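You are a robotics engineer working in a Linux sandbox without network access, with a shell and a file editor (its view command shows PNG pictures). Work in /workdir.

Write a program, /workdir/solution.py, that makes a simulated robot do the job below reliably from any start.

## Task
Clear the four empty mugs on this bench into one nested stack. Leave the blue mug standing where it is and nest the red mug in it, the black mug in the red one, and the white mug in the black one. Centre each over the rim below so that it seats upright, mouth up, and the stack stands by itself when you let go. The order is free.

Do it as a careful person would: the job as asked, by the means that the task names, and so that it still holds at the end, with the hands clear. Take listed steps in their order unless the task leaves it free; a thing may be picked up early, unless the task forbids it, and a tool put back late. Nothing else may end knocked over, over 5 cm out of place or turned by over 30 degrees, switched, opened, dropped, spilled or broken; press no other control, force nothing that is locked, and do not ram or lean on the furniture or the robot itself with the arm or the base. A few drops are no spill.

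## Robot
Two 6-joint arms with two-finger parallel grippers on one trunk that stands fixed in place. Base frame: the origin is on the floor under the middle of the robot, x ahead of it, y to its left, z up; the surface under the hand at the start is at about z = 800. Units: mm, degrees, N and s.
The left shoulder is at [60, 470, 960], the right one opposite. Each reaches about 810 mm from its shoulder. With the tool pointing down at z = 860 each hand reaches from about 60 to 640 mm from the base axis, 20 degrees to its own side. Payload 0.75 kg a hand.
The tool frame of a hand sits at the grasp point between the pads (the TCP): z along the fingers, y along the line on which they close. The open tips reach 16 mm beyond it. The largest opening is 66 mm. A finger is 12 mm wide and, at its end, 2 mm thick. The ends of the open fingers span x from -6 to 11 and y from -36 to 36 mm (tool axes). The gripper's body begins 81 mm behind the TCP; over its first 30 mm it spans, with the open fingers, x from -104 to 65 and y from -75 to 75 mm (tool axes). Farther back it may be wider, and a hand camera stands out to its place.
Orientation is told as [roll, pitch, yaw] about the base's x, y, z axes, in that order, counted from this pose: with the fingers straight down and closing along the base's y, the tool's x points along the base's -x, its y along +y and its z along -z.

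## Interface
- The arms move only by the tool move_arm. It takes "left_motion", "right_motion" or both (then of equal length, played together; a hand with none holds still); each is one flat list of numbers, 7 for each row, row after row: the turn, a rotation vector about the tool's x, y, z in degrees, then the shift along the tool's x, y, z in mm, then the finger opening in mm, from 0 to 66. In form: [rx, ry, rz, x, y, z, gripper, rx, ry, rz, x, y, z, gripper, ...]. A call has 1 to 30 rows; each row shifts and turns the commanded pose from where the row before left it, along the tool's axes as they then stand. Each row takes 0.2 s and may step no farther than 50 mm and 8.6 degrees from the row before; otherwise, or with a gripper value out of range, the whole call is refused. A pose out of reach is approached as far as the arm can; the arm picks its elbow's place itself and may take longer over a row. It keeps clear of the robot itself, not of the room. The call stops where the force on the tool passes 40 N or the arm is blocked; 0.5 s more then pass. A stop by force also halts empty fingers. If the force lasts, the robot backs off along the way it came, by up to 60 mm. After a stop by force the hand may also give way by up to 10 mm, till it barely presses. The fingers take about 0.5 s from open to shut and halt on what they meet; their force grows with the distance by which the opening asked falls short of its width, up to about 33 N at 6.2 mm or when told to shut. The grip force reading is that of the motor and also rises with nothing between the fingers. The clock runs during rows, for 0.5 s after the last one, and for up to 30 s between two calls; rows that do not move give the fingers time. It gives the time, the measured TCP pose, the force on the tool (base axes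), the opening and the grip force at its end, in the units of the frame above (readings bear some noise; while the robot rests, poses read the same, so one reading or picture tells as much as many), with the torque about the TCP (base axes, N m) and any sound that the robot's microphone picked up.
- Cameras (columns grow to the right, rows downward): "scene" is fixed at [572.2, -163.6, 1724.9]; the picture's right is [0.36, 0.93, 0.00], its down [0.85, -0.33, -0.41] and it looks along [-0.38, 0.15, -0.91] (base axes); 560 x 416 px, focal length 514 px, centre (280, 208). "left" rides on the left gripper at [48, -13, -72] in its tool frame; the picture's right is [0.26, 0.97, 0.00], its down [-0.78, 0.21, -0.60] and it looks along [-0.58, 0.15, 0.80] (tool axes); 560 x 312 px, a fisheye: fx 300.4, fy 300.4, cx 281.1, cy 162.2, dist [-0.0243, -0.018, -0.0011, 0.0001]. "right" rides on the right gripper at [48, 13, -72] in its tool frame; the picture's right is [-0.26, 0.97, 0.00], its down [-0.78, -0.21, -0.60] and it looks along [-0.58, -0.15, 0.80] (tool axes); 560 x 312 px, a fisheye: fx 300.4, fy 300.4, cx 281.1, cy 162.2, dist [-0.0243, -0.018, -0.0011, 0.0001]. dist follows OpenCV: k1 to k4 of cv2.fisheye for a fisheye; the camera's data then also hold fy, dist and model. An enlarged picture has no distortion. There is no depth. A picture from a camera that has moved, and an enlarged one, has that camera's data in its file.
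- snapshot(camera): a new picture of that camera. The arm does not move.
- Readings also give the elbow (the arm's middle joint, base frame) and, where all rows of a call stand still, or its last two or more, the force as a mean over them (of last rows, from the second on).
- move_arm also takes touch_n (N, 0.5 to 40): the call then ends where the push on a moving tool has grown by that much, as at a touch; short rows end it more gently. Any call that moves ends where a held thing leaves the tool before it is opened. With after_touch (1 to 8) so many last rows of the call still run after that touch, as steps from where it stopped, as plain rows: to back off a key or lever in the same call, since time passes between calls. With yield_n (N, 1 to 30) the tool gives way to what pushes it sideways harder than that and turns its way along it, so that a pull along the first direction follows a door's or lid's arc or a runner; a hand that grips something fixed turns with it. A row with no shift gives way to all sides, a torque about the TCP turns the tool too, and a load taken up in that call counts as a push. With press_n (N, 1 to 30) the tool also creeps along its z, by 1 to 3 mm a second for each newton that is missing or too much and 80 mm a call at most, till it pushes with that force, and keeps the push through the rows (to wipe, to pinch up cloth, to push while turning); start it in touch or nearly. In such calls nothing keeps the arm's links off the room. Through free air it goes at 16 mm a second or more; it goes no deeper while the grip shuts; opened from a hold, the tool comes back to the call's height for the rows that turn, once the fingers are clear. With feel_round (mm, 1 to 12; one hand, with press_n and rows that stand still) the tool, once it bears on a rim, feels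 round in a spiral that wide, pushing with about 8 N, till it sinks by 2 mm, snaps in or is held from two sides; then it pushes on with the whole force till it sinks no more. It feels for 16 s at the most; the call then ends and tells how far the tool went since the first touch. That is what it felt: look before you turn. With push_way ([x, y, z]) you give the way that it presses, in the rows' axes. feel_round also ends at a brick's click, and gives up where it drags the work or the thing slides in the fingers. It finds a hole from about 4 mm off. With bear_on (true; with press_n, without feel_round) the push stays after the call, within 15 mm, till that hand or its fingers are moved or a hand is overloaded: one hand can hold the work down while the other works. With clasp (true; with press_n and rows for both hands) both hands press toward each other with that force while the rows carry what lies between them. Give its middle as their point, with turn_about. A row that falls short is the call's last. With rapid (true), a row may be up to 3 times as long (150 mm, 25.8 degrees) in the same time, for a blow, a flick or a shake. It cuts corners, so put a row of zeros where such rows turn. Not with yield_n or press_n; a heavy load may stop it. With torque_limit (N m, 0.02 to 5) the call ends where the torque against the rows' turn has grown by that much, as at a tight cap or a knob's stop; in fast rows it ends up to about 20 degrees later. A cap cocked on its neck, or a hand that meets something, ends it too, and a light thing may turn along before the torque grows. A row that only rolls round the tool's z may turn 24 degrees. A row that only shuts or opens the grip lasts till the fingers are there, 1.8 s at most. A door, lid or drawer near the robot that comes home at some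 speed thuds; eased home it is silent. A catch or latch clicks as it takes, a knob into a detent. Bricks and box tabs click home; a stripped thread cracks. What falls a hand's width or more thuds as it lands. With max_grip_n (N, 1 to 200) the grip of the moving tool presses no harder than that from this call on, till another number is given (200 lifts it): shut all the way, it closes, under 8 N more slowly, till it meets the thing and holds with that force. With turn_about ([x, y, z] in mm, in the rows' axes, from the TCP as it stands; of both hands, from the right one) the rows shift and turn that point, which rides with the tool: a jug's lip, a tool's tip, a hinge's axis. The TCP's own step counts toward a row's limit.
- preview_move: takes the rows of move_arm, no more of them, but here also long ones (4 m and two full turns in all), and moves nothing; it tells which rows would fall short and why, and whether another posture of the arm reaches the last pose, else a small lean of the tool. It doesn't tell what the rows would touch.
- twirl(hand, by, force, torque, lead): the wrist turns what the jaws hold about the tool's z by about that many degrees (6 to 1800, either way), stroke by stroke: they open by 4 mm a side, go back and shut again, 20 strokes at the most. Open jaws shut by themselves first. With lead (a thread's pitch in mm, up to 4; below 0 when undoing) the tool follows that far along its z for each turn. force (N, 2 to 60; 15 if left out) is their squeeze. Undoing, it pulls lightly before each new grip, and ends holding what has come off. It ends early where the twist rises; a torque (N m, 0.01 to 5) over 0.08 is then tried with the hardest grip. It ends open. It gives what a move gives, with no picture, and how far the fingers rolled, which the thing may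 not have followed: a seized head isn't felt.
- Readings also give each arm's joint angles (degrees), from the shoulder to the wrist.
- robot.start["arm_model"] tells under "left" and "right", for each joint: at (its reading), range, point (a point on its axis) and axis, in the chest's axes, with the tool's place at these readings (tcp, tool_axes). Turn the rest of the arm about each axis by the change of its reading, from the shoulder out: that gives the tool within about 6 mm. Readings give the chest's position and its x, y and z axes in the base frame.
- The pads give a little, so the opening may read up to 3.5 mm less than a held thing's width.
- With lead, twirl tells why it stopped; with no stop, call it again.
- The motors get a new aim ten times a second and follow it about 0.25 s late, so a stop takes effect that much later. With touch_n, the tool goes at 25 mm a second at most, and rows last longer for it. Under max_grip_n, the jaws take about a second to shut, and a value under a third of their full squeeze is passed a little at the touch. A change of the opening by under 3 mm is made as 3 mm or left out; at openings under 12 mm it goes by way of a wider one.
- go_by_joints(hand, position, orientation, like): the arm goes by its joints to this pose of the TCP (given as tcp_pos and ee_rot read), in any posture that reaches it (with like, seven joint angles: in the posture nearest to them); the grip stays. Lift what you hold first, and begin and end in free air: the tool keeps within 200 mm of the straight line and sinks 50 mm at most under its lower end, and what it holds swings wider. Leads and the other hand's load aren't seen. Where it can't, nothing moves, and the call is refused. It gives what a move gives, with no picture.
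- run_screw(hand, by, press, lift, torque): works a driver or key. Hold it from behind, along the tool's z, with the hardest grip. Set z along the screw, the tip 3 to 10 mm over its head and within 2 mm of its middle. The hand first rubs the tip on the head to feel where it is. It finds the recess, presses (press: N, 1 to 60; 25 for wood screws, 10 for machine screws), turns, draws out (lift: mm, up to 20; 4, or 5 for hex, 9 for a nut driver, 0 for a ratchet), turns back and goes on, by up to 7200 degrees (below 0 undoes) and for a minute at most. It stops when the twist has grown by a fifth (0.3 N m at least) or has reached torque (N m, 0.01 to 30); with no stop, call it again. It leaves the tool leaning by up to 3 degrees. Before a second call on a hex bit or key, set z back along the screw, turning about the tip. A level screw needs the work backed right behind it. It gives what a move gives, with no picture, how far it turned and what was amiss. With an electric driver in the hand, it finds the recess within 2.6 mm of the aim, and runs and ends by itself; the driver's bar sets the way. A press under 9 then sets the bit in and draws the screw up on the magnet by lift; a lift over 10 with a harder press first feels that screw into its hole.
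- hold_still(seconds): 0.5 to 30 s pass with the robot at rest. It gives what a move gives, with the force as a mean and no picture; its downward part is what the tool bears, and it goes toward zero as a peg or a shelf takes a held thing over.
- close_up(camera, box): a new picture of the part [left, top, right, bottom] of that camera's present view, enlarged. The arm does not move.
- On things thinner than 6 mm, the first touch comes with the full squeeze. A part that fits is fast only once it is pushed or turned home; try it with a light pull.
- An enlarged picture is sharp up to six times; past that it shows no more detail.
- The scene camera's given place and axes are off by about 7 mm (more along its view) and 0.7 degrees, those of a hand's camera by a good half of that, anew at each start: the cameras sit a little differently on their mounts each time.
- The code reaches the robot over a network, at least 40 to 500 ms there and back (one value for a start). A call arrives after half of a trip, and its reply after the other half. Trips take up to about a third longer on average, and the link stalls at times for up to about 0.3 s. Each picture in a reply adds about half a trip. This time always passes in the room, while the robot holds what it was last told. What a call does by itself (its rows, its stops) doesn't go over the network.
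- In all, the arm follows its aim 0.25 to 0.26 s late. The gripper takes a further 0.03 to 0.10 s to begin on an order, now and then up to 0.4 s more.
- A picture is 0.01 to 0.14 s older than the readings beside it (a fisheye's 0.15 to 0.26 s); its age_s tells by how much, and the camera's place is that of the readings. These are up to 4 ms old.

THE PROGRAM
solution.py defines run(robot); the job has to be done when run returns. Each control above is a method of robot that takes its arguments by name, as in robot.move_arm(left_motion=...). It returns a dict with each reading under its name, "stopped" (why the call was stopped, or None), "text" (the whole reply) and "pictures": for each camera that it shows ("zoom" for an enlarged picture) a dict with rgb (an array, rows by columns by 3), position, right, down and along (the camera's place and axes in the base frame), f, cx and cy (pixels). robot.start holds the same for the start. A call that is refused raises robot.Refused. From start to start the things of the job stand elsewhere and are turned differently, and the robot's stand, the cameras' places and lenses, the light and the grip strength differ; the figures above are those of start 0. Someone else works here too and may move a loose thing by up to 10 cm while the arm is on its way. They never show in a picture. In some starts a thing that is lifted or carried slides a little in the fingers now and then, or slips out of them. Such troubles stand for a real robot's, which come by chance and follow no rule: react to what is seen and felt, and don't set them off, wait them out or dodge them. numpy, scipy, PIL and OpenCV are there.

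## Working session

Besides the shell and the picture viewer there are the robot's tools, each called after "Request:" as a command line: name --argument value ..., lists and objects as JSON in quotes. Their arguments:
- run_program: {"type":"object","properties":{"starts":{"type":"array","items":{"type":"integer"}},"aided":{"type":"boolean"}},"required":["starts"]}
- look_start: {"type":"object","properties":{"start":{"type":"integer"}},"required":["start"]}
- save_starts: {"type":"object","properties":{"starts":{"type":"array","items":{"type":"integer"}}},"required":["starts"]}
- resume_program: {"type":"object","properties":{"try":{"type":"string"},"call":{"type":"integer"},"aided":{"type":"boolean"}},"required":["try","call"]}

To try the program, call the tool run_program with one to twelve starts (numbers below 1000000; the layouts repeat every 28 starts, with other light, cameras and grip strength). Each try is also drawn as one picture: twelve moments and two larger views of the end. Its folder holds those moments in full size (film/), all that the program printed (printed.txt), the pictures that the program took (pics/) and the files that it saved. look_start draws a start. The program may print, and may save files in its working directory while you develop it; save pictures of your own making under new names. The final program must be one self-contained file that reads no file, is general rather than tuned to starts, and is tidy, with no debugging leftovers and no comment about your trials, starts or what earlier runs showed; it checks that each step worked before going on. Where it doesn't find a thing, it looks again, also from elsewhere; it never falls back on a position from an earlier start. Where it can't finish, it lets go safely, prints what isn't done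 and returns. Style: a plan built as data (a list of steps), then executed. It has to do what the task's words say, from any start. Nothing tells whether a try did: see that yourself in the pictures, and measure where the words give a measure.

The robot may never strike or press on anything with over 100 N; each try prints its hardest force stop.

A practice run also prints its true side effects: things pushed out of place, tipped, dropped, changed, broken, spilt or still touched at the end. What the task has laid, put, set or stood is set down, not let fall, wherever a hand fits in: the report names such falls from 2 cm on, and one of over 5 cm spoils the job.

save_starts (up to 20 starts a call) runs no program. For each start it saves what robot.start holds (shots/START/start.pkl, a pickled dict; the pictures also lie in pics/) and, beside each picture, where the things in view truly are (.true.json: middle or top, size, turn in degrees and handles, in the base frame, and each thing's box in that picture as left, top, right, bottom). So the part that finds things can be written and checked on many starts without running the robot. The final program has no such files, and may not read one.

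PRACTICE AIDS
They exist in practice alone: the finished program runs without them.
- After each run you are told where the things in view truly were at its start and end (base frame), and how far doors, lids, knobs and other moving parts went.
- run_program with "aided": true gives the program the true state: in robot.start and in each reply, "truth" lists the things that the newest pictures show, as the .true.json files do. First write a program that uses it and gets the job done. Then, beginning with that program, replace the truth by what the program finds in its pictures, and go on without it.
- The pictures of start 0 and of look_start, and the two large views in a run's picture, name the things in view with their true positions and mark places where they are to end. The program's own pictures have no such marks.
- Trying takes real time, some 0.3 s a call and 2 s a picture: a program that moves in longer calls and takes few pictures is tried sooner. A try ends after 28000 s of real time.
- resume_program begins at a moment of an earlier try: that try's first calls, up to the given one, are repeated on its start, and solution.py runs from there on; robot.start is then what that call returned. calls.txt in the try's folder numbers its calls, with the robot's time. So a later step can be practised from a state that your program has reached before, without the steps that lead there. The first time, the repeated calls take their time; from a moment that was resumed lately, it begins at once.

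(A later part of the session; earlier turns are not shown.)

```bash
cd /workdir; cat parts/40_job.py
```

```text
# ---------------------------------------------------------------- the job

PINCHED = (2.0, 16.0)                           # finger opening with a mug's wall in between
LOOSE = 16.0                                    # the fingers are off the wall but still round it
RELEASED = 30.0
GOOD_TILT = 3.0                                 # a nested mug that leans more is seated anew
GOOD_SLOPE = 3.0                                # one set down steeper than this needs a new grip
ROUNDS = 12

# The steps that take a mug into the stack, those that stand it on a free spot of the bench,
# and those that turn a fallen mug so that its mouth can be reached.
NEST = ("choose_nesting", "reach", "lift", "carry", "watch", "seat", "withdraw", "inspect", "review")
SHIFT = ("choose_spot", "reach", "lift", "carry", "set_down", "withdraw", "review")
SWING = ("push", "look_again")


class Job(Bench):
    """The plan and its steps; each step checks its own outcome."""

    def __init__(self, robot):
        super().__init__(robot)
        self.failed = []                        # grasps that came to nothing
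        self.transfer = self.held = None        # the transfer under way and the mug in the fingers
        self.watch_view = None                  # the watching hand's picture, ...
        self.base = self.top = None             # ... the lower and upper rim as it sees them, ...
        self.upright = None                     # ... and the turn that takes its slant out

    def plan(self):
        """All that is left to do, as a list of (step, colour)."""
        left = ORDER[self.nested():]
        astray = [colour for colour in left
                  if self.mugs[colour].storey or self.mugs[colour].tilt > FALLEN]
        astray.sort(key=lambda colour: -self.mugs[colour].storey)
        steps = []
        for colour in astray:
            awkward = self.mugs[colour].tilt > FALLEN and righting_cost(
                self.arms, self.mugs[colour], self.others(colour)) == np.inf
            steps += [(step, colour) for step in (SWING + SHIFT if awkward else SHIFT)]
        for colour in left:
            if colour != ORDER[0]:
                direct = astray or self.nesting(colour, self.mugs[colour], watched=True)
                steps += [(step, colour) for step in (NEST if direct else SHIFT + NEST)]
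        return steps

    # ------------------------------------------------------------ helpers

    @property
    def holder(self):
        return self.transfer.grasp.arm

    @property
    def watcher(self):
        return self.other(self.holder)

    def others(self, colour):
        return [mug for name, mug in self.mugs.items() if name != colour]

    def nesting(self, colour, mug, watched):
        """The transfer that nests a mug when its turn has come, or None."""
        storey, stack = ORDER.index(colour), []
        for k, name in enumerate(ORDER[:storey + 1]):
            if k < max(self.nested(), 1):
                stack.append(self.mugs[name])
            else:
                below = stack[-1].rim
                rim = Rim(below.centre + PITCH * unit(below.axis + UP), UP)
                stack.append(Mug(rim, self.mugs[name].handle))
        others = stack[:-1] + [self.mugs[name] for name in ORDER[storey + 1:]]
        return plan_transfer(self.arms, mug, others, stack[-1].rim, self.failed, watched)

    def sight(self, arm, view, guess, colour, spread, tilt=10.0):
        """The rim near a guess in an enlarged picture of a hand's camera, or None."""
        zoom = close_up(self.robot, arm.side, view, guess.centre, MUG_RADIUS + spread + 12)
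        mug = self.mugs.get(colour) or self.transfer.moved(self.held[1])
        return find_rim(zoom, guess, colour, mug.handle, spread, tilt)

    def check_hold(self, colour):
        if not PINCHED[0] < self.holder.width < PINCHED[1]:
            raise Setback(f"the {colour} mug is not in the fingers")

    def gauge(self, colour, guess):
        """Measure the rim that is to take a mug, while that waits aside."""
        below = ORDER[ORDER.index(colour) - 1]
        seen = self.sight(self.watcher, self.watch_view, guess, below, 50.0)
        self.base = seen and self.sight(self.watcher, self.watch_view, seen, below, 10.0, 2.0)
        if self.base is None:
            raise Setback("the stack is not where it was")
        DBG("watch", self, seen)

    def misfit(self, colour, spreads=((10.0, 5.0), (45.0, 25.0))):
        """Look at the upper mug, wider if need be: offset of its foot from the seat, and its axis."""
        for spread in spreads:
            if rim := self.sight(self.watcher, self.watch_view, self.top, colour, *spread):
                self.top = rim
                offset = self.upright @ (rim.foot - self.base.centre + SEAT_DEPTH * self.base.axis)
                DBG("seat", self, offset, self.upright @ self.top.axis, self.top)
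                return offset, self.upright @ rim.axis
        raise Setback(f"the {colour} mug is not to be seen over the stack")

    def steer(self, pose):
        """Move the hand that holds a mug, and with it the place where its rim is expected."""
        arm, before = self.holder, self.holder.pose
        arm.glide(pose, 4.0)
        centre, turn = self.transfer.grasp.held_centre(before), arm.pose.axes @ before.axes.T
        moved = arm.pose.place + turn @ (centre - before.place) - centre
        self.top = Rim(self.top.centre + self.upright.T @ moved,
                       self.upright.T @ turn @ self.upright @ self.top.axis)

    def lower(self, colour):
        """Steer the held mug into its seat: it may only be as low as it is centred and upright.

        One that has turned in the fingers may be out of reach when upright.  It is then set on
        the near edge of its foot; the angle by which it leans is returned.
        """
        arm, slope, aim, due, pushes = self.holder, 0, UP, 0.0, 0
        for _ in range(25):
            offset, axis = self.misfit(colour)
            miss = offset - due
            gap, error = miss[2], np.linalg.norm(miss[:2]) + 0.7 * angle_between(axis, aim)
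            if error < 3.0 and gap < 3.4 + 2 * pushes:      # a gap that will not close is none
                return slope
            if gap < SEAT_DEPTH:                # no pushing sideways against the lower rim
                target = arm.pose.shifted(((1.5 if error < 3.0 else 9.0) - gap) * UP)
            else:
                height = (25.0 if error > 8 else 13.0 if error > 3
                          else 7.5 if error > 1.5 or gap > 11 else 0.6)
                pushes = pushes + 1 if height < 1 else 0
                foot = self.transfer.grasp.held_centre(arm.pose) - MUG_HEIGHT * axis
                goal, turn = foot + height * UP - offset, turn_onto(axis, UP)
                erect = Pose(goal + turn @ (arm.pose.place - foot), turn @ arm.pose.axes)
                ahead = FOOT_RADIUS * unit(np.cross(erect.axes[:, 1], UP))
                target, slope = arm.lean_into_reach(erect, goal - ahead)
                tipped = target.axes @ erect.axes.T
                aim, due = tipped @ UP, tipped @ ahead - ahead
            self.steer(target)
            self.check_hold(colour)
        raise Setback(f"the {colour} mug does not go into its seat")

    def regrip(self, colour, gripped, lean):
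        """Take the fingers along the rim after a mug that has settled, lean them back and shut."""
        arm, before = self.holder, self.holder.pose
        centre, closing = self.transfer.grasp.held_centre(before), before.axes[:, 1]
        for _ in range(2):
            axis = self.upright @ self.top.axis
            turn = Rotation.from_matrix(turn_onto(self.upright @ gripped.axis, axis))
            shift = (self.upright @ (self.top.centre - gripped.centre) - 2 * axis
                     + turn.apply(before.place - centre) - (before.place - centre))
            arm.glide(Pose(before.place + shift - (shift @ closing) * closing,
                           before.axes @ spin(1, turn.as_rotvec(degrees=True) @ closing - lean)), 4.0)
            self.misfit(colour)
        arm.grip(0.0)
        self.check_hold(colour)

    # ------------------------------------------------------------ steps

    def push(self, colour):
        front = min(spot[0] for spot in self.spots)
        push = plan_push(self.arms, self.mugs[colour], self.others(colour), front)
        if push is None:
            raise Setback(f"there is no room to turn the {colour} mug")
        arm, (over, beside, *arc) = push
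        DBG("push", self, arm.side, beside.place, arc[-1].place, len(arc))
        arm.opening = 0.0
        self.go(arm, arm.solve(over))
        try:
            if arm.settle(beside, near=4.0, blocked=15.0) > 10:
                raise Setback(f"the fingers did not get down beside the {colour} mug")
            arm.trace([arm.solve(pose) for a, b in itertools.pairwise([beside, *arc, arc[-2]])
                       for pose in between(a, b, 5.0, 2.0)])
        finally:
            arm.glide(arm.pose.shifted(OVER_FALLEN * UP))

    def look_again(self, colour):
        before = self.mugs[colour].rim
        self.survey()
        if np.linalg.norm(self.mugs[colour].rim.foot - before.foot) + np.linalg.norm(
                self.mugs[colour].rim.centre - before.centre) < 15:
            raise Setback(f"the {colour} mug has not turned")

    def choose_nesting(self, colour):
        mug = self.mugs[colour]
        if self.nested() != ORDER.index(colour) or any(
                self.mugs[name].storey or self.mugs[name].tilt > FALLEN
                for name in ORDER[self.nested():]):
            raise Setback("the mugs no longer stand as planned")
        self.transfer = self.nesting(colour, mug, watched=True)
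        if self.transfer is None:
            raise Setback(f"the {colour} mug has to stand elsewhere first")
        DBG("choose", self)

    def choose_spot(self, colour):
        """Choose a free spot on the bench from where the mug can be taken to the stack."""
        mug, others, options = self.mugs[colour], self.others(colour), []
        for spot in free_spots(self.arms, self.spots, others):
            shift = plan_transfer(self.arms, mug, others, spot, self.failed, watched=False)
            if shift:
                onward = colour != ORDER[0] and self.nesting(colour, shift.moved(mug), False)
                options.append((shift.cost + (onward.cost if onward else 50.0)
                                + np.linalg.norm(spot.centre - mug.rim.centre) / 100, shift))
        if not options:
            raise Setback(f"the {colour} mug is out of reach")
        self.transfer = min(options, key=lambda option: option[0])[1]
        DBG("choose", self)

    def reach(self, colour):
        """Bring the open fingers round the rim, steered by the hand's own camera."""
        arm, grasp, heading = self.holder, self.transfer.grasp, self.transfer.pick_heading
        rim, slant = self.mugs[colour].rim, np.eye(3)
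        arm.opening = GRIP_OPENING
        self.go(arm, arm.solve(grasp.look_pose(rim, heading)))
        for spread in (35.0, 15.0, 15.0, 15.0):
            tcp = arm.pose.place
            guess = Rim(tcp + slant @ (rim.centre - tcp), slant @ rim.axis)
            seen = self.sight(arm, arm.look(), guess, colour, spread)
            if seen is None:
                raise Setback(f"the {colour} mug is not where it was")
            # Up to a limit, a rim that looks tilted tells how the hand is slanted.
            share = MOST_SLANT / max(angle_between(rim.axis, seen.axis), MOST_SLANT)
            slant = turn_onto(rim.axis, unit(rim.axis + share * (seen.axis - rim.axis)))
            rim = Rim(tcp + slant.T @ (seen.centre - tcp), slant.T @ seen.axis)
            wanted = grasp.look_pose(rim, heading)
            wanted.axes = slant @ wanted.axes
            DBG("approach", self, seen, rim.centre, wanted)
            if np.linalg.norm(wanted.place - tcp) < 6 and angle_between(
                    wanted.axes[:, 2], arm.pose.axes[:, 2]) < 2:
                break
            arm.glide(wanted)
        self.align((rim.centre - self.mugs[colour].rim.centre) * [1, 1, 0], self.transfer.goal)
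        wanted = grasp.pose(rim, heading)
        wanted.axes = slant @ wanted.axes
        DBG("poised", self, arm.settle(wanted.shifted(POISE * rim.axis), near=2.0))
        left = arm.settle(wanted, near=2.0, blocked=12.0)
        DBG("down", self, left)
        if left > 6:
            raise Setback(f"the fingers did not get round the rim of the {colour} mug")

    def lift(self, colour):
        arm = self.holder
        arm.grip(0.0)
        DBG("shut", self)
        self.check_hold(colour)
        rim = Rim(self.transfer.grasp.held_centre(arm.pose), UP)
        self.held = colour, replace(self.mugs.pop(colour), rim=rim)
        arm.load = self.transfer.grasp.load(self.held[1].handle - self.transfer.pick_heading)
        rise = CARRY + max(LEVELS[0] - rim.centre[2], 0.0)
        arm.settle(arm.pose.shifted(rise * UP), near=8.0)
        DBG("lifted", self)
        self.check_hold(colour)

    def watch(self, colour):
        """Point the free hand's camera at the stack and measure its top rim."""
        rim = self.mugs[ORDER[ORDER.index(colour) - 1]].rim
        self.go(self.watcher, self.transfer.watch_posture)
        self.robot.hold_still(seconds=0.5)
        self.watch_view = self.watcher.look()
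        self.gauge(colour, rim)
        self.upright = turn_onto(self.base.axis, rim.axis)

    def carry(self, colour):
        arm, transfer = self.holder, self.transfer
        if transfer.watch_posture is None:
            over = transfer.grasp.slid(0.5).pose(transfer.goal, transfer.goal_heading)
            over = over.shifted(CARRY * UP)
        else:
            over = transfer.grasp.wait_pose(transfer.goal, transfer.goal_heading)
        self.go(arm, arm.solve(over), 25.0)
        DBG("carried", self, over)
        self.check_hold(colour)

    def seat(self, colour):
        """Lower the mug and loosen the fingers; if it then leans, pinch it again and repeat."""
        arm, transfer = self.holder, self.transfer
        grasp, heading = transfer.grasp, transfer.goal_heading
        arm.glide(grasp.pose(transfer.goal, heading).shifted(HOVER * UP))
        axis = arm.pose.axes @ grasp.slid(0.5).pose(transfer.goal, heading).axes[2]
        self.top = Rim(self.base.centre + (PITCH + HOVER) * self.upright[2], axis @ self.upright)
        self.misfit(colour, [(45.0, 25.0)])
        for tries_left in (3, 2, 1, 0):
            slope, gripped = self.lower(colour), self.top
            arm.grip(LOOSE if slope < GOOD_SLOPE else GRIP_OPENING)
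            DBG("opened", self, slope)
            if angle_between(self.misfit(colour)[1], UP) < GOOD_TILT or not tries_left:
                break
            self.regrip(colour, gripped, slope + 4.0 * (slope >= GOOD_SLOPE))
            self.steer(arm.pose.shifted(25 * self.upright @ self.top.axis))
            away = grasp.aside(transfer.goal) + (HOVER - 25) * UP
            self.steer(arm.pose.shifted(away))
            self.gauge(colour, self.base)
            self.steer(arm.pose.shifted(-away))
        self.let_go()

    def set_down(self, colour):
        """Lower the mug step by step until the bench bears it."""
        arm, transfer = self.holder, self.transfer
        goal = transfer.grasp.slid(0.5).pose(transfer.goal, transfer.goal_heading)
        while (height := arm.pose.place[2] - goal.place[2]) > -12:
            arm.glide(goal.shifted((height - 7) * UP))
            DBG("step", self, height)
            if arm.pose.place[2] - goal.place[2] > height - 2.5 and height < CARRY - 6:
                break
        self.check_hold(colour)
        self.let_go()

    def let_go(self):
        """Open the fingers round a mug that stands at the transfer's goal."""
        (colour, mug), transfer = self.held, self.transfer
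        self.holder.grip(max(self.holder.opening, RELEASED))
        self.holder.load, self.held = (), None
        self.mugs[colour] = transfer.moved(mug)

    def withdraw(self, colour):
        arm = self.holder
        raised = arm.pose.shifted(LIFT * UP)
        arm.glide(arm.lean_into_reach(raised, raised.place)[0])
        if raised.place[2] - arm.pose.place[2] > 0.4 * LIFT:
            raise Setback(f"the fingers did not come clear of the {colour} mug")

    def inspect(self, colour):
        """With the hand away, see how the mug stands."""
        offset, axis = self.misfit(colour)
        rim = self.mugs[colour].rim
        self.mugs[colour].rim = Rim(rim.centre + offset + MUG_HEIGHT * (axis - UP), axis)
        if angle_between(axis, UP) > MOST_TILT:
            raise Setback(f"the {colour} mug leans")

    def review(self, colour):
        """Look over the whole bench and see that the mug stands where it was put."""
        storey = self.mugs[colour].storey
        self.transfer, self.failed = None, []
        self.survey()
        if self.mugs[colour].storey != storey or self.mugs[colour].tilt > FALLEN:
            raise Setback(f"the {colour} mug has not stayed where it was put")

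    def recover(self):
        """After a setback: stand a held mug on the bench and get the hand clear of the mugs."""
        if self.transfer is None:
            return
        arm, transfer = self.holder, self.transfer
        if self.held and PINCHED[0] < arm.width < PINCHED[1]:
            colour, mug = self.held
            if transfer.watch_posture is not None:
                self.withdraw(colour)
                self.transfer = replace(transfer, goal=mug.rim, goal_heading=transfer.pick_heading,
                                        watch_posture=None)
            self.park(self.watcher)
            self.carry(colour)
            self.set_down(colour)
        else:
            arm.load, self.held = (), None
            arm.grip(RELEASED)
        self.failed.append(transfer.grasp)
        self.transfer = None
        arm.glide(arm.pose.shifted(LIFT * unit(UP - arm.pose.axes[:, 2])))


def run(robot):
    job = Job(robot)
    for _ in range(ROUNDS):
        try:
            job.recover()
            job.survey()
            for step, colour in job.plan():
                getattr(job, step)(colour)
            if job.nested() == len(ORDER):
                print("The four mugs stand in one stack.")
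                return
        except (Setback, robot.Refused) as setback:
            print(f"Setback: {setback}.")
            DBG("SETBACK", job, setback)
    try:
        job.recover()
        job.park(*job.arms)
    except (Setback, robot.Refused) as setback:
        print(f"The hands could not be cleared: {setback}.")
    print(f"Not done, or not seen to be: {listed(ORDER[min(job.nested(), 3):])} in the stack.")
```

```bash
cd /workdir; cat parts/35_bench.py parts/15_mugs.py parts/17_fallen.py; cat dev/pushtest.py
```

```text
# ---------------------------------------------------------------- the bench

LOOKOUTS = ((330.0, 0.0), (470.0, 0.0), (450.0, 250.0), (300.0, 330.0))     # x, y to the arm's side
MOST_SLANT = 8.0                                # between a hand's true and its read orientation
MOST_SCENE_ERROR = 40.0                         # a mug that stands farther off has been moved
MOST_TILT = 6.0                                 # of a mug that counts as seated upright


def listed(colours):
    return ", ".join(f"the {colour} mug" for colour in colours)


class Bench:
    """What is known of the mugs, and the ways to look for them and to move among them."""

    def __init__(self, robot):
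        self.robot = robot
        self.arms = [Arm(robot, side) for side in ("left", "right")]
        self.mugs = {}                          # by colour, without the one that is held
        self.glimpsed = []                      # mugs seen in a survey that is not yet complete
        self.spots = []                         # places on the bench where a mug has stood
        self.errors = [np.zeros(3)]             # of the scene camera, as the hands have found them
        self.all_standing = None                # the last scene picture in which none had fallen

    def other(self, arm):
        return self.arms[arm is self.arms[0]]

    def obstacles(self):
        return [*self.mugs.values(), *self.glimpsed]

    def go(self, arm, joints, pace=45.0):
        """Take an arm to a posture along a clear route."""
        for _ in range(3):
            arm.travel(plan_route(arm, joints, self.obstacles(), self.other(arm)), pace)
            if np.linalg.norm(arm.tool(joints).place - arm.pose.place) < 30:
                return
        raise Setback(f"the {arm.side} arm does not get to its place")

    def park(self, *arms):
        for arm in arms:
            place = np.array([250.0, 1.1 * arm.shoulder[1], 1120.0])
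            if np.linalg.norm(arm.pose.place - place) > 40:
                arm.opening = OPEN
                self.go(arm, arm.solve(Pose(place, spin(1, -20.0) @ TOOL_DOWN)))

    @property
    def scene_error(self):
        return np.median(self.errors, axis=0)

    def align(self, miss, goal):
        """Learn from how far a mug stood off its known place, and correct all known places."""
        before = self.scene_error
        if np.linalg.norm(before + miss) < MOST_SCENE_ERROR:
            self.errors.append(before + miss)
        for rim in (goal, *(mug.rim for mug in self.mugs.values())):
            rim.centre = rim.centre + self.scene_error - before

    def nested(self):
        """How many mugs, from the blue one up, stand in the stack as they should."""
        for storey, colour in enumerate(ORDER):
            mug = self.mugs.get(colour)
            if mug is None or mug.storey != storey or mug.tilt > MOST_TILT:
                return storey
        return len(ORDER)

    def standing_in(self, camera, view):
        """The standing mugs whose rims a picture shows, by colour."""
        found = {}
        heights = LEVELS if camera == "scene" else (LEVELS[:, None] + [-20, 0, 20]).ravel()
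        for rim in level_rims(view, heights):
            zoom = close_up(self.robot, camera, view, rim.centre - 20 * UP, 95.0)
            if zoom is None:
                continue
            colour = colour_of(zoom, rim)
            rim = fit_rim(zoom, rim, colour == "white")
            DBG("ring", self, camera, colour, rim)
            slant = np.eye(3) if camera == "scene" else turn_onto(rim.axis, UP)
            ray = slant @ (rim.centre - zoom.eye)
            height = LEVELS[np.argmin(np.abs(LEVELS - zoom.eye[2] - ray[2]))]
            if (rim.seen > 0.7 and angle_between(rim.axis, UP) < FALLEN
                    and abs(zoom.eye[2] + ray[2] - height) < 35):
                centre = zoom.eye + ray * (height - zoom.eye[2]) / ray[2]
                found.setdefault(colour, Mug(Rim(centre, UP), handle_azimuth(zoom, rim)))
        return found

    def fallen_in(self, view, standing):
        """The fallen mugs in a scene picture, by colour; one may have been taken for standing."""
        matches = []
        for place in changed_places(view, self.all_standing):
            zoom = close_up(self.robot, "scene", view, place, 140.0)
            mug = match_rest(zoom, place, 60.0, np.arange(0.0, 360.0, 6.0))
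            mug = match_rest(zoom, mug.middle, 10.0, azimuth_of(mug.rim.axis) + np.arange(-5, 6))
            DBG("rest", self, mug.middle, mug.tilt, azimuth_of(mug.rim.axis), mug.rim.seen)
            matches.append((mug, zoom))
        found = {}
        for mug, zoom in matches:
            if mug.rim.seen < 0.55 or mug.tilt < FALLEN or any(
                    other.rim.seen > mug.rim.seen and np.linalg.norm(other.middle - mug.middle) < 60
                    for other, _ in matches):
                continue
            same = [colour for colour, other in standing.items() if np.linalg.norm(
                view.project(other.middle) - view.project(mug.middle)) < 50 * view.scale(mug.middle)]
            if any(standing[colour].storey or colour == ORDER[0] for colour in same):
                continue
            colours = same or [colour for colour in ORDER if colour not in standing]
            if len(colours) > 1:
                colours = [colour for colour in colours if colour == body_colour(zoom, mug)]
            for colour in colours:
                if colour not in found or mug.rim.seen > found[colour].rim.seen:
                    found[colour] = mug
        return found

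    def with_stack(self, found):
        """The mugs found on the bench, and the stack if its top is where the known one allows."""
        mugs = {colour: mug for colour, mug in found.items() if not mug.storey}
        for colour, top in found.items():
            under = ORDER[:top.storey]
            known = [self.mugs.get(name) for name in under]
            if not under or any(name in found or mug is None or mug.storey != storey
                                for storey, (name, mug) in enumerate(zip(under, known))):
                continue
            shift = (top.rim.centre - known[-1].rim.centre) * [1, 1, 0]
            if np.linalg.norm(shift) > 130:
                continue
            shift *= np.linalg.norm(shift) > MUG_RADIUS     # the whole stack has been moved
            for name, mug in zip(under, known):
                mugs[name] = Mug(Rim(mug.rim.centre + shift, mug.rim.axis), mug.handle)
            if colour in self.mugs and self.mugs[colour].storey == top.storey:
                top.rim.axis = self.mugs[colour].rim.axis
            mugs[colour] = top
        return mugs

    def hand_views(self):
        """Pictures of the bench from the hands' cameras, from one lookout after another."""
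        for arm in self.arms:
            for x, y in LOOKOUTS:
                target = np.array([x, math.copysign(y, arm.shoulder[1]), LEVELS[0]])
                posture = plan_lookout(arm, target, self.obstacles())
                if posture is not None:
                    self.go(arm, posture)
                    yield arm.side, arm.look()
            self.park(arm)

    def survey(self):
        """Find all mugs with the scene camera, else with the hands' cameras as well."""
        self.park(*self.arms)
        scene = View(self.robot.snapshot(camera="scene")["pictures"]["scene"], self.scene_error)
        found = self.standing_in("scene", scene)
        if self.all_standing is not None:
            found |= self.fallen_in(scene, self.with_stack(found))
        views = self.hand_views()
        while len(mugs := self.with_stack(found)) < len(ORDER):
            self.glimpsed += found.values()
            view = next(views, None)
            if view is None:
                raise Setback(f"not found: {listed(c for c in ORDER if c not in mugs)}")
            found = self.standing_in(*view) | {c: mug for c, mug in found.items() if c in mugs}
        DBG("survey", self, found)
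        self.mugs, self.glimpsed = mugs, []
        self.park(*self.arms)
        self.spots += [mug.rim.centre for mug in mugs.values() if mug.tilt < FALLEN]
        if all(mug.tilt < FALLEN for mug in mugs.values()):
            self.all_standing = scene


def colour_of(view, rim):
    """The colour of the glaze round a rim, judged against the pale lining beside it."""
    rim = fit_rim(view, rim, white=False, tilt_doubt=1.0)
    radial = spokes(rim.axis, 72)
    facing = radial @ unit(view.eye - rim.centre)

    def ring(offset, where):
        pixels = view.project(rim.centre + (GLAZE_RADIUS + offset) * radial[where])
        return np.median(view.sample(view.rgb, pixels), axis=0) + 1.0

    flanks = np.abs(facing) < 0.3
    lining = ring(-1.4, flanks)
    red, green, blue = ring(1.0, facing > -0.1) / lining
    if red > 1.7 * green:
        return "red"
    if blue > 1.4 * red:
        return "blue"
    if facing.max() > 0.6:
        wall = rim.centre + GLAZE_RADIUS * radial[facing > 0.6 * facing.max()] - 30 * rim.axis
        shade = np.median(view.sample(view.pale, view.project(wall))) / lining.min()
        return "white" if shade > 0.1 else "black"
    hollow = ring(-6.5, flanks).min()
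    broad_lip = ring(-3.3, flanks).min() - hollow > 0.4 * (lining.min() - hollow)
    return "white" if broad_lip else "black"


def find_rim(view, guess, colour, handle, spread, tilt):
    """The best seen rim near a guess, or None."""
    if view is None:
        return None
    starts = [guess, *rim_guesses(view, guess, spread, tilt)]
    rims = [fit_rim(view, start, colour == "white", handle) for start in starts]
    rims = [rim for rim in rims if rim.seen >= 0.5
            and np.linalg.norm(rim.centre - guess.centre) < 1.5 * spread + 10
            and angle_between(rim.axis, guess.axis) < tilt + 20]
    return max(rims, key=lambda rim: rim.seen, default=None)


def handle_azimuth(view, rim):
    """The direction in which both edges of the handle's arch show, seen from above."""
    turns = np.arange(0.0, 360.0, 2.0)
    tipped = turn_onto(UP, rim.axis)
    out, aside = (level(turns + by)[:, None] @ tipped.T for by in (0, 90))
    arch = rim.centre + HANDLE_ARCH[:, :1] * out - HANDLE_ARCH[:, 1:] * rim.axis
    along = unit(np.gradient(arch, axis=1))
    across = unit(np.cross(along, view.eye - arch))
    sideways = np.sum(across * aside, axis=-1, keepdims=True)
    half_width = np.sqrt(4.5 ** 2 + (7.0 ** 2 - 4.5 ** 2) * sideways ** 2)
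    shade = np.log(cv2.GaussianBlur(view.rgb, (0, 0), 0.8) + 15)

    def edge(sign):
        offsets = np.arange(-2.4, 2.5, 0.6)[:, None, None, None]
        strip = view.sample(shade, view.project(arch + sign * (half_width + offsets) * across))
        step = np.linalg.norm(strip[2:] - strip[:-2], axis=-1).max(axis=0)
        return (step / (step + 0.25)).mean(axis=1)

    return float(turns[np.argmax(gaussian_filter1d(edge(1) * edge(-1), 1.0, mode="wrap"))])


def bench_grid(height, cell):
    """Points in rows and columns over the part of the bench where a mug may be."""
    xs, ys = np.meshgrid(np.arange(170, 700, cell), np.arange(-560, 560, cell), indexing="ij")
    return np.dstack([xs, ys, np.full_like(xs, height)])


def level_rims(view, heights):
    """Level pale rings at about these heights over the bench, the best seen first."""
    cell = 2.0
    around = np.stack(np.meshgrid(*[np.arange(-23, 24) * cell] * 2, indexing="ij"), axis=-1)
    radius = np.linalg.norm(around, axis=-1, keepdims=True) + 1e-6
    kernel = -around / radius * np.exp(-0.5 * ((radius - GLAZE_RADIUS - 1) / 1.2) ** 2)
    kernel /= np.linalg.norm(kernel, axis=-1).sum()
    found = []
    for height in heights:
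        grid = bench_grid(height, cell)
        pixels = view.project(grid)
        plan = cv2.GaussianBlur(np.sqrt(view.sample(view.pale, pixels)), (0, 0), 0.6)
        slope = np.stack(np.gradient(plan), axis=-1) * view.shows(pixels)[..., None]
        slope /= np.linalg.norm(slope, axis=-1, keepdims=True) + 0.4
        score = sum(cv2.filter2D(slope[..., k], -1, kernel[..., k]) for k in (0, 1))
        for i, j in zip(*np.nonzero((score == maximum_filter(score, 15)) & (score > 0.17))):
            found.append((score[i, j], grid[i, j]))
    fits = [fit_rim(view, Rim(place, UP), white=False, tilt_doubt=3.0)
            for _, place in sorted(found, key=lambda f: -f[0])[:8 * len(heights)]]
    rims = []
    for rim in sorted(fits, key=lambda fit: -fit.seen):
        pixel, apart = view.project(rim.centre), 35 * view.scale(rim.centre)
        if rim.seen > 0.5 and all(np.linalg.norm(view.project(other.centre) - pixel) > apart
                                  for other in rims):
            rims.append(rim)
    return rims


def edge_field(image, faint):
    """Edges as vectors of twice their angle, so that either side may be the paler one."""
    down, right = np.gradient(np.atleast_3d(cv2.GaussianBlur(image, (0, 0), 0.8)), axis=(0, 1))
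    field = np.dstack([(right ** 2 - down ** 2).sum(axis=2), (2 * right * down).sum(axis=2)])
    return field / (np.linalg.norm(field, axis=2, keepdims=True) + faint)


def drawing(view, mug, shrink):
    """The edge field of a mug's outline and near end in a shrunken picture, and its corner."""
    rim, radial = mug.rim, spokes(mug.rim.axis, 24)
    mouth, sole = rim.centre + GLAZE_RADIUS * radial, rim.foot + FOOT_RADIUS * radial
    body = np.vstack([rim.centre - LIP * rim.axis + MUG_RADIUS * radial, mouth, sole,
                      rim.foot + 5 * rim.axis + FLANK[-1, 0] * radial])
    end = mouth if rim.axis @ (view.eye - mug.middle) > 0 else sole
    parts = [(view.project(part) + 0.5) * shrink for part in (body, end, mug.on_handle(HANDLE_LOOP))]
    corner = np.vstack(parts).min(axis=0).astype(int) - 6
    size = np.vstack(parts).max(axis=0).astype(int) + 7 - corner
    body, end, handle = (np.int32(4 * (part - corner)) for part in parts)
    mask = np.zeros(4 * size[::-1], np.float32)
    cv2.fillConvexPoly(mask, cv2.convexHull(body), 1.0)
    cv2.polylines(mask, [handle], False, 1.0, round(36 * shrink * view.scale(mug.middle)))
    cv2.fillConvexPoly(mask, cv2.convexHull(end), 2.0)
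    field = edge_field(cv2.resize(mask, size, interpolation=cv2.INTER_AREA), 0.1)
    return field / np.linalg.norm(field, axis=2).sum(), corner


def match_rest(view, place, spread, azimuths):
    """The resting mug near a place that fits the picture best; `seen` tells how well."""
    place = np.array([*place[:2], BENCH + MUG_RADIUS])
    shrink = min(0.6 / view.scale(place), 1.0)
    field = edge_field(cv2.resize(np.sqrt(view.rgb), None, fx=shrink, fy=shrink,
                                  interpolation=cv2.INTER_AREA), 0.04)
    to_pixels = (view.project(place + np.eye(3)[:2]) - view.project(place)) * shrink
    span, pad = int(spread * np.abs(to_pixels).max()) + 1, 200
    field = np.pad(field, ((pad, pad), (pad, pad), (0, 0)))
    best = None
    for azimuth, rest in itertools.product(azimuths, RESTS):
        outline, corner = drawing(view, Mug.resting(place, azimuth, rest), shrink)
        (left, top), (height, width) = corner + pad - span, outline.shape[:2]
        window = field[top:top + height + 2 * span, left:left + width + 2 * span]
        _, fit, _, at = cv2.minMaxLoc(cv2.matchTemplate(window, outline, cv2.TM_CCORR))
        if best is None or fit > best.rim.seen:
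            best = Mug.resting(place[:2] + np.linalg.solve(to_pixels.T, np.subtract(at, span)),
                              azimuth, rest)
            best.rim.seen = fit
    return best


def changed_places(view, earlier):
    """Places on the bench where something of a mug's size has come or gone between two pictures."""
    now, then = (np.sqrt(cv2.GaussianBlur(v.rgb, (0, 0), 1.0)) for v in (view, earlier))
    grid = bench_grid(BENCH + MUG_RADIUS, 5.0)
    pixels = view.project(grid)
    changed = (view.sample(np.abs(now - then).max(axis=2), pixels) > 1.0) & view.shows(pixels)
    share = cv2.GaussianBlur(np.float32(changed), (0, 0), 5.0)
    return grid[(share == maximum_filter(share, 13)) & (share > 0.3)]


def body_colour(view, mug):
    """The colour of a fallen mug, judged against the bench round it."""
    near_side = unit(np.cross(mug.rim.axis, np.cross(view.eye - mug.middle, mug.rim.axis)))
    body = mug.middle + MUG_RADIUS * near_side + 15 * spokes(near_side, 24)
    glaze, bench = (np.median(view.sample(view.rgb, view.project(points)), axis=0) + 1.0
                    for points in (body, mug.middle + 80 * spokes(UP, 48)))
    red, green, blue = glaze / bench
    if red > 1.7 * green:
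        return "red"
    if blue > 1.6 * red:
        return "blue"
    return "white" if green > 1.1 else "black"


exec(open('/workdir/dev/t8.py').read().split('for s in map')[0])
from multiprocessing import Pool
def one(s):
    st=pickle.load(open(f'/workdir/shots/{s%28}/start.pkl','rb'));job=Job(Fake(st))
    T=truth_rims(json.load(open(f'/workdir/shots/{s%28}/pics/000_scene.true.json'))['things'])
    job.mugs={c:Mug(Rim(t[0],UP),t[1]) for c,t in zip(C,T)};front=min(t[0][0] for t in T)
    rng=np.random.default_rng(s);k=rng.integers(1,4);c=ORDER[k];b=job.mugs['blue']
    for i in range(1,k): job.mugs[ORDER[i]]=Mug(Rim(b.rim.centre+i*PITCH*UP,UP),rng.uniform(0,360))
    O=job.others(c)
    while True:
        m=Mug.resting(job.mugs[c].middle+.3*(b.middle-job.mugs[c].middle)+rng.normal(0,45,3),rng.uniform(0,360),RESTS[rng.integers(2,4)])
        if front-30<m.middle[0]<540 and room(m.balls(),O)>0: break
    o='%d %s %s az%d gap%d'%(s,c,m.middle[:2].astype(int),azimuth_of(m.rim.axis),room(m.balls(),O));t0=time.time()
    for n in range(4):
        rc=righting_cost(job.arms,m,O)
        if np.isfinite(rc): return n,o+' ok %.0f %.0fs'%(rc,time.time()-t0)
        p=plan_push(job.arms,m,O,front)
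        if p is None: return -1,o+' NOPUSH'
        P=[q.place for q in p[1][2:]];ang=wrap(azimuth_of(P[2]-P[1])-azimuth_of(P[1]-P[0]));pv=P[0][:2]+np.linalg.solve(np.eye(2)-spin(2,ang)[:2,:2],(P[1]-P[0])[:2])
        m=m.swung(np.array([*pv,0]),ang*(len(P)-1));o+=' > %s%d'%(p[0].side[0],ang*(len(P)-1))
    return -2,o+' STUCK'
with Pool(2) as P: R=P.map(one,range(int(sys.argv[1]),int(sys.argv[2])),1)
print(np.unique([r[0] for r in R],return_counts=True));print('\n'.join(r[1] for r in R if r[0] not in(0,1)))
```

```bash
cd /workdir; cat parts/20_arm.py; cat dev/hook.py dev/drophook.py; nproc
```

```text
# ---------------------------------------------------------------- arms

OPEN = 66.0
TOOL_DOWN = np.diag([-1.0, 1.0, -1.0])
# Waist, shoulder, elbow, forearm roll, wrist pitch, wrist roll.  Plans keep within these limits,
# which leave room for corrections before an end stop, the stretched elbow or the straight wrist.
JOINT_LOW = np.array([-120.0, -75.0, 40.0, -120.0, 16.0, -160.0])
JOINT_HIGH = np.array([120.0, 60.0, 155.0, 120.0, 114.0, 160.0])
STRETCHED = 60.0                                # below this elbow angle, friction may read as 40 N
LEAST_FOLD = 47.0                               # below this one, it often does
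# A moving joint trails its command by its sag plus, against the motion, its friction.
JOINT_SAG = np.array([0.0, -0.4, 0.0, 0.0, -0.1, 0.0])
JOINT_FRICTION = np.array([0.17, 0.95, 0.5, 0.3, 0.35, 0.3])
JOINT_NEAR = np.array([0.03, 0.04, 0.05, 0.15, 0.12, 0.2])
# The gripper as balls in the tool's frame; a finger's y counts from the face of its pad.
FINGER_BALLS = [(1, 2, 9, 7), (2, 6, -12, 11), (3, 14, -38, 18), (0, 22, -66, 24)]
HAND_BALLS = [(0, -50, -105, 30), (0, 0, -105, 30), (0, 50, -105, 30), (-75, 0, -102, 34),
              (0, 0, -145, 38), (0, 0, -195, 40)]
# The corners of a finger's outline, as the hand's own camera sees it.
FINGER_OUTLINE = np.array([[14.5, 15.9, -18], [7.8, 0.5, 16], [-1.8, 0.1, 16], [-18.4, 4.1, -35]])


@dataclass
class Pose:
    """Place and axes of a tool; both may hold a whole batch."""
    place: np.ndarray
    axes: np.ndarray

    def shifted(self, by):
        return Pose(self.place + by, self.axes)

    def carry(self, points):
        """Points given in the tool's frame, in the base frame."""
        return self.place[..., None, :] + points @ np.swapaxes(self.axes, -1, -2)

    def __getitem__(self, index):
        return Pose(self.place[index], self.axes[index])


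def between(a, b, step, turn):
    """Even steps from pose a up to pose b, none longer than `step` or `turn`."""
    swing = Rotation.from_matrix(a.axes.T @ b.axes).as_rotvec()
    count = math.ceil(max(np.linalg.norm(b.place - a.place) / step,
                          np.degrees(np.linalg.norm(swing)) / turn, 1.0))
    return [Pose(a.place + share * (b.place - a.place),
                 a.axes @ Rotation.from_rotvec(share * swing).as_matrix())
            for share in np.linspace(0, 1, count + 1)[1:]]


def mount_error(view, tool, opening):
    """How far a hand's camera lies off its given place in the tool's frame, going by its fingers."""
    shade = cv2.GaussianBlur(np.sqrt(view.rgb.max(axis=2)), (0, 0), 1.6)
    slope = np.stack(np.gradient(shade)[::-1], axis=-1)
    slope /= np.linalg.norm(slope, axis=-1, keepdims=True) + 0.25
    edges = [np.linspace(a, b, count) + [0, opening / 2, 0]
             for (a, b), count in zip(itertools.pairwise(FINGER_OUTLINE), (14, 7, 16))]
    points, normals = [], []
    for edge, sign in itertools.product(edges, (1, -1)):
        along = np.gradient(view.project(tool.carry(edge * [1, sign, 1])), axis=0)
        points += list(edge[1:-1] * [1, sign, 1])
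        normals += list(sign * unit(along)[1:-1, ::-1] * [-1, 1])
    best = np.zeros(3)
    for steps in (np.arange(-14.0, 15.0), np.arange(-0.9, 1.0, 0.3)):
        errors = best + np.array(list(itertools.product(steps, repeat=3)))
        pixels = view.project(tool.carry(np.array(points) - errors[:, None]))
        fit = np.sum(view.sample(slope, pixels) * normals, axis=-1).mean(axis=1)
        best = errors[np.argmax(fit)]
    return best if fit.max() > 0.55 else None


class Arm:
    """Kinematics of one arm, and moves that make up for the friction in its joints."""

    def __init__(self, robot, side):
        self.robot, self.side = robot, side
        start = robot.start
        model = start["arm_model"][side]
        shoulder, elbow, wrist = (np.array(model["point"][i]) for i in (1, 3, 5))
        self.shoulder = shoulder + start["chest position"]
        self.upper, self.fore, self.hand = (
            np.linalg.norm(b - a) for a, b in itertools.pairwise(
                (shoulder, elbow, wrist, np.array(model["tcp"]))))
        self.bend = angle_between(UP, elbow - shoulder) * np.sign(
            np.cross(UP, elbow - shoulder) @ model["axis"][1]) - model["at"][1]
        self.range = np.delete(model["range"], 2, axis=0).T + [[1.0], [-1.0]]
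        self.read(start)
        self.command = self.pose
        self.opening = OPEN
        self.routes = 0                         # planned so far: each search takes a new seed
        self.load = ()                          # balls round what it holds, in the tool's frame
        self.sag, self.friction, self.way = JOINT_SAG, JOINT_FRICTION, np.zeros(6)
        camera = View(start["pictures"][side])
        self.camera = Pose(self.pose.axes.T @ (camera.eye - self.pose.place),
                           self.pose.axes.T @ camera.axes.T)
        self.mount = mount_error(camera, self.pose, self.width)

    @property
    def load_axis(self):
        return unit(self.load[0, :3] - self.load[1, :3])

    def read(self, reply):
        turn = Rotation.from_euler("xyz", reply[f"{self.side}_ee_rot"], degrees=True)
        self.pose = Pose(np.array(reply[f"{self.side}_tcp_pos"], float),
                         turn.as_matrix() @ TOOL_DOWN)
        self.joints = self.solve(self.pose)
        self.width = reply[f"{self.side}_width"]

    def links(self, joints):
        """Elbow, wrist and tool pose for joint angles."""
        waist, lift, fold, roll, pitch, twist = np.moveaxis(joints, -1, 0)
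        base = spin(2, waist)
        fore = base @ spin(1, lift + fold)
        axes = fore @ spin(2, roll) @ spin(1, pitch) @ spin(2, twist)
        elbow = self.shoulder + self.upper * (base @ spin(1, lift + self.bend))[..., 2]
        wrist = elbow + self.fore * fore[..., 2]
        return elbow, wrist, Pose(wrist + self.hand * axes[..., 2], axes)

    def tool(self, joints):
        return self.links(joints)[2]

    def balls(self, joints, opening, load=()):
        """Balls (x, y, z, radius) that cover the fingers, the hand, a load and the forearm."""
        elbow, wrist, tool = self.links(joints)
        fingers = [(x, sign * (opening / 2 + y), z, r)
                   for x, y, z, r in FINGER_BALLS for sign in (1, -1)]
        hand = np.array([*fingers, *HAND_BALLS, (*self.camera.place, 20.0), *load])
        forearm = np.stack([wrist + t * (elbow - wrist) for t in (0.2, 0.45, 0.7, 1.0)], axis=-2)
        centres = np.concatenate([tool.carry(hand[:, :3]), forearm], axis=-2)
        radii = np.concatenate([hand[:, 3], [38.0, 38.0, 38.0, 50.0]])
        return np.concatenate([centres, np.broadcast_to(radii[:, None], centres[..., :1].shape)],
                              axis=-1)

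    def solve(self, pose):
        """Joint angles for a tool pose; out of reach, those of the arm nearly stretched."""
        x, y, z = np.moveaxis(pose.place - self.hand * pose.axes[..., 2] - self.shoulder, -1, 0)
        cosine = (x * x + y * y + z * z - self.upper ** 2 - self.fore ** 2) / (
            2 * self.upper * self.fore)
        knee = np.arccos(np.clip(cosine, -1, 0.975))
        waist = np.degrees(np.arctan2(y, x))
        lift = np.degrees(np.arctan2(np.hypot(x, y), z) - np.arctan2(
            self.fore * np.sin(knee), self.upper + self.fore * np.cos(knee))) - self.bend
        fold = np.degrees(knee) + self.bend
        m = np.swapaxes(spin(2, waist) @ spin(1, lift + fold), -1, -2) @ pose.axes
        wrist = np.degrees([np.arctan2(m[..., 1, 2], m[..., 0, 2]),
                            np.arccos(np.clip(m[..., 2, 2], -1, 1)),
                            np.arctan2(m[..., 2, 1], -m[..., 2, 0])])
        return np.stack([waist, lift, fold, *wrist], axis=-1)

    def follow(self, poses):
        """Send the command through the poses, one row each unless a step is too long for that.

        Returns False if a stretched arm was stopped by what may be its own friction.
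        """
        stops = [self.command]
        for pose in poses:
            stops += between(stops[-1], pose, 45.0, 8.0)
        rows = [[*Rotation.from_matrix(a.axes.T @ b.axes).as_rotvec(degrees=True),
                 *(a.axes.T @ (b.place - a.place)), self.opening]
                for a, b in itertools.pairwise(stops)]
        for first in range(0, len(rows), 30):
            motion = [float(v) for row in rows[first:first + 30] for v in row]
            reply = self.robot.move_arm(**{f"{self.side}_motion": motion})
            self.read(reply)
            if reply["stopped"]:
                self.command = self.pose
                if "force" in reply["stopped"] and self.joints[2] < STRETCHED:
                    return False
                raise Setback(f"the {self.side} arm was stopped ({reply['stopped']})")
            if "out of reach" in reply["text"]:
                self.command = self.pose
                self.robot.go_by_joints(hand=self.side, position=reply[f"{self.side}_tcp_pos"],
                                        orientation=reply[f"{self.side}_ee_rot"],
                                        like=reply[f"{self.side}_joint angles"])
                raise Setback(f"the {self.side} arm fell short")
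            self.command = stops[min(first + 30, len(rows))]
        return True

    def trace(self, path):
        """Take the joints along a path, leading each by its sag and friction, and learn those."""
        before = anchor = self.joints
        lead = self.solve(self.command) - before
        way, commands = np.zeros(6), []
        for joints in path:
            due = np.abs(joints - anchor) > JOINT_NEAR
            way = np.where(due, np.sign(joints - anchor), way)
            anchor = np.where(due, joints, anchor)
            lead = np.where(way != 0, self.sag + way * self.friction, lead)
            commands.append(np.clip(np.where(way != 0, joints, anchor) + lead, *self.range))
        if not self.follow([self.tool(q) for q in commands + commands[-1:]]):
            return
        stuck = (np.abs(self.joints - before) < JOINT_NEAR / 2) & (
            way * (path[-1] - self.joints) > JOINT_NEAR)
        trail = commands[-1] - self.joints + 0.1 * way * stuck
        if np.abs(self.joints - before).max() < 20:
            turned = way * self.way < 0
            self.friction = np.clip(self.friction + turned * way * (trail - lead) / 2,
                                    0.4 * JOINT_FRICTION, 1.8 * JOINT_FRICTION)
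        self.sag = np.where(way != 0, np.clip(trail - way * self.friction, -2.0, 2.0), self.sag)
        self.way = np.where(way != 0, way, self.way)

    def travel(self, waypoints, pace=30.0):
        """Move smoothly through joint waypoints, at most `pace` mm a row."""
        if not len(self.load):
            self.sag = JOINT_SAG
        corners = np.array([self.joints, *waypoints])
        path = np.concatenate([corners[:1]] + [np.linspace(a, b, 41)[1:]
                                               for a, b in itertools.pairwise(corners)])
        tools = self.tool(path)
        turns = Rotation.from_matrix(tools.axes)
        effort = np.max([np.linalg.norm(np.diff(tools.place, axis=0), axis=1) / pace,
                         np.degrees((turns[:-1].inv() * turns[1:]).magnitude()) / (0.2 * pace),
                         np.abs(np.diff(path, axis=0)).max(axis=1) / (0.3 * pace)], axis=0)
        done = np.concatenate([[0.0], np.cumsum(effort + 1e-9)])
        count = math.ceil(done[-1]) + 3
        speed = np.minimum(np.minimum(np.arange(1, count + 1), np.arange(count, 0, -1)), 4)
        marks = np.cumsum(speed) / speed.sum() * done[-1]
        self.trace(np.stack([np.interp(marks, done, column) for column in path.T], axis=1))

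    def glide(self, target, pace=8.0):
        """Move the tool along a straight line."""
        self.trace([self.solve(pose) for pose in between(self.pose, target, pace, 2.0)])

    def settle(self, target, near, blocked=np.inf):
        """Glide to a pose until the readings agree with it; returns the distance left.

        If a glide ends farther off than `blocked`, the hand does not push on.
        """
        for _ in range(4):
            self.glide(target)
            turn = Rotation.from_matrix(self.pose.axes.T @ target.axes).magnitude()
            left = np.linalg.norm(target.place - self.pose.place)
            if left > blocked or (left < near and math.degrees(turn) < 0.7 * near):
                break
        return left

    def grip(self, opening):
        self.opening = opening
        still = [0.0] * 6 + [opening]
        reply = self.robot.move_arm(**{f"{self.side}_motion": still * 4})
        self.read(reply)
        if reply["stopped"]:
            self.command = self.pose
            raise Setback(f"the {self.side} hand was stopped ({reply['stopped']})")

    def lean_into_reach(self, pose, pivot):
        """Lean a pose back about a point as far as the arm needs; also returns that angle."""
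        for angle in range(30):
            axes = pose.axes @ spin(1, -angle)
            leaned = Pose(pivot + axes @ pose.axes.T @ (pose.place - pivot), axes)
            if self.solve(leaned)[2] > LEAST_FOLD:
                break
        return leaned, angle

    def look(self):
        picture = self.robot.snapshot(camera=self.side)["pictures"][self.side]
        if self.mount is None:
            self.mount = mount_error(View(picture), self.pose, self.width)
        return View(picture, 0.0 if self.mount is None else self.pose.axes @ self.mount)

    def aimed(self, target, azimuth, dip, distance, roll):
        """Tool pose that puts the target in the middle of this hand's picture."""
        camera = spin(2, azimuth) @ spin(1, 90.0 + dip) @ spin(2, 90.0 + roll)
        axes = camera @ self.camera.axes.T
        place = target - np.asarray(distance)[..., None] * camera[..., 2] - axes @ self.camera.place
        return Pose(place, axes)


def close_up(robot, camera, view, points, margin):
    """An enlarged picture of the points, with a margin in mm round them; None if out of view."""
    points = np.atleast_2d(points)
    pixels, border = view.project(points), margin * view.scale(points.mean(axis=0))
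    if not view.shows(pixels).all():
        return None
    low = np.maximum(pixels.min(axis=0) - border, 0)
    high = np.minimum(pixels.max(axis=0) + border, view.pale.shape[::-1])
    reply = robot.close_up(camera=camera, box=[float(v) for v in (*low, *high)])
    return View(reply["pictures"]["zoom"], view.off)




# ===== dev hook
import pickle as _pk, sys as _sys, builtins as _bi
np.set_printoptions(precision=1,suppress=True,linewidth=200)
class _Rec:
    def __init__(s,robot):
        s._r=robot;s.start=robot.start;s.Refused=robot.Refused;s.log=[('start',{},robot.start)];s.truth=robot.start.get('truth');s.t=0;s.n=0;s.last=robot.start
    def note(s,tag,**kw): s.log.append(('note:'+tag,kw,None))
    def __getattr__(s,name):
        def call(**kw):
            r=getattr(s._r,name)(**kw);s.n+=1
            if r.get('truth'): s.truth=r['truth']
            if 'time_s' in r: s.t=r['time_s']
            if 'left_ft_force' in r: s.last=r
            s.log.append((name,kw,{k:v for k,v in r.items()}));return r
        return call
    def mugs(s):
        return [(np.array(t['centre'])-19*level(t['yaw'])+[0,0,47.6],t['yaw'],t['tilt']) for t in (s.truth or []) if t['name']=='mug']
_out=open('dbg.txt','w')
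def P(*a): _bi.print('%3d %5.1f'%(REC.n,REC.t),*a,file=_out,flush=True)
_prev=[set()]
def _tr():
    now=['(%d %d %d t%d)'%(*m[0],m[2]) for m in REC.mugs()];new=[x for x in now if x not in _prev[0]];_prev[0]=set(now)
    return ' T:'+' '.join(new) if new else ''
def DBG(tag,job,*a):
    REC.note(tag,**({'top':(a[2].centre,a[2].axis),'base':(job.base.centre,job.base.axis),'off':a[0],'axis':a[1]} if tag=='seat' else {}))
    h=job.holder if getattr(job,'transfer',None) else None
    st='' if h is None else 'tcp %s w%.1f F%s'%(h.pose.place,h.width,np.array(REC.last[h.side+'_ft_force']).round())
    if tag=='survey': P(tag,' '.join('%s %s h%d t%d'%(c,m.rim.centre.round().astype(int),m.handle,m.tilt) for c,m in a[0].items()),_tr())
    elif tag=='ring':
        if a[0]!='scene' or a[2].seen<.9: P(tag,a[0],a[1],a[2].centre,'%.2f'%a[2].seen)
    elif tag=='choose': t=job.transfer;P(tag,h.side,t.grasp.lean,t.grasp.side,t.pick_heading,t.goal_heading,'goal',t.goal.centre,'cost%.1f'%t.cost)
    elif tag=='approach': P(tag,'seen%.2f'%a[0].seen,'skew',np.degrees(a[0].axis[:2]),'centre',a[1],'move',a[2].place-h.pose.place,_tr())
    elif tag=='watch': P(tag,'seen%.2f %.2f'%(a[0].seen,job.base.seen),a[0].centre,job.base.centre,np.degrees(a[0].axis[:2]),np.degrees(job.base.axis[:2]))
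    elif tag=='seat': P(tag,'off',a[0],'tilt',np.degrees(a[1][:2]),'seen%.2f'%a[2].seen,st,_tr())
    elif tag=='carried': P(tag,'err',h.pose.place-a[0].place,st)
    else: P(tag,*a,st)
_run=run
def run(robot):
    global REC
    REC=_Rec(robot)
    try: _run(REC)
    finally:
        for n,k,r in REC.log:
            if r:
                for p in r.get('pictures',{}).values():
                    if 'rgb' in p: p['jpg']=cv2.imencode('.png',p.pop('rgb'))[1]
        _pk.dump(REC.log,open('log.pkl','wb'))
# practice only: tips the first mug over a few times
_DBG=DBG;_drops=[0];NDROP=3
class _End(BaseException): pass
def DBG(tag,job,*a):
    _DBG(tag,job,*a)
    if tag=='lifted' and job.transfer.watch_posture is not None:
        if _drops[0]>=NDROP: raise _End()
        _drops[0]+=1;h=job.holder;rng=np.random.default_rng(int(abs(REC.start['left_tcp_pos'][0])*10)+_drops[0])
        foot=job.transfer.grasp.held_centre(h.pose)-95*UP
        for _ in range(200):
            az=rng.uniform(0,360);T=turn_onto(UP,unit(UP+.9*level(az)));goal=foot+18*UP-30*level(az)
            p=Pose(goal+T@(h.pose.place-foot),T@h.pose.axes);q=h.solve(p);m=Mug.resting(goal+70*level(az),az,RESTS[2])
            if np.isfinite(strain(q)) and m.middle[0]>300 and room(h.balls(q,40,h.load),job.mugs.values())>10 and min(np.linalg.norm((m.middle-o.middle)[:2]) for o in job.mugs.values())>115: break
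        P('DROP',round(az));h.travel([q],20.);h.grip(60.);h.glide(h.pose.shifted(-60*h.pose.axes[:,2]));raise Setback('practice drop')
_run2=run
def run(robot):
    try: _run2(robot)
    except _End: print('practice over')
2
```

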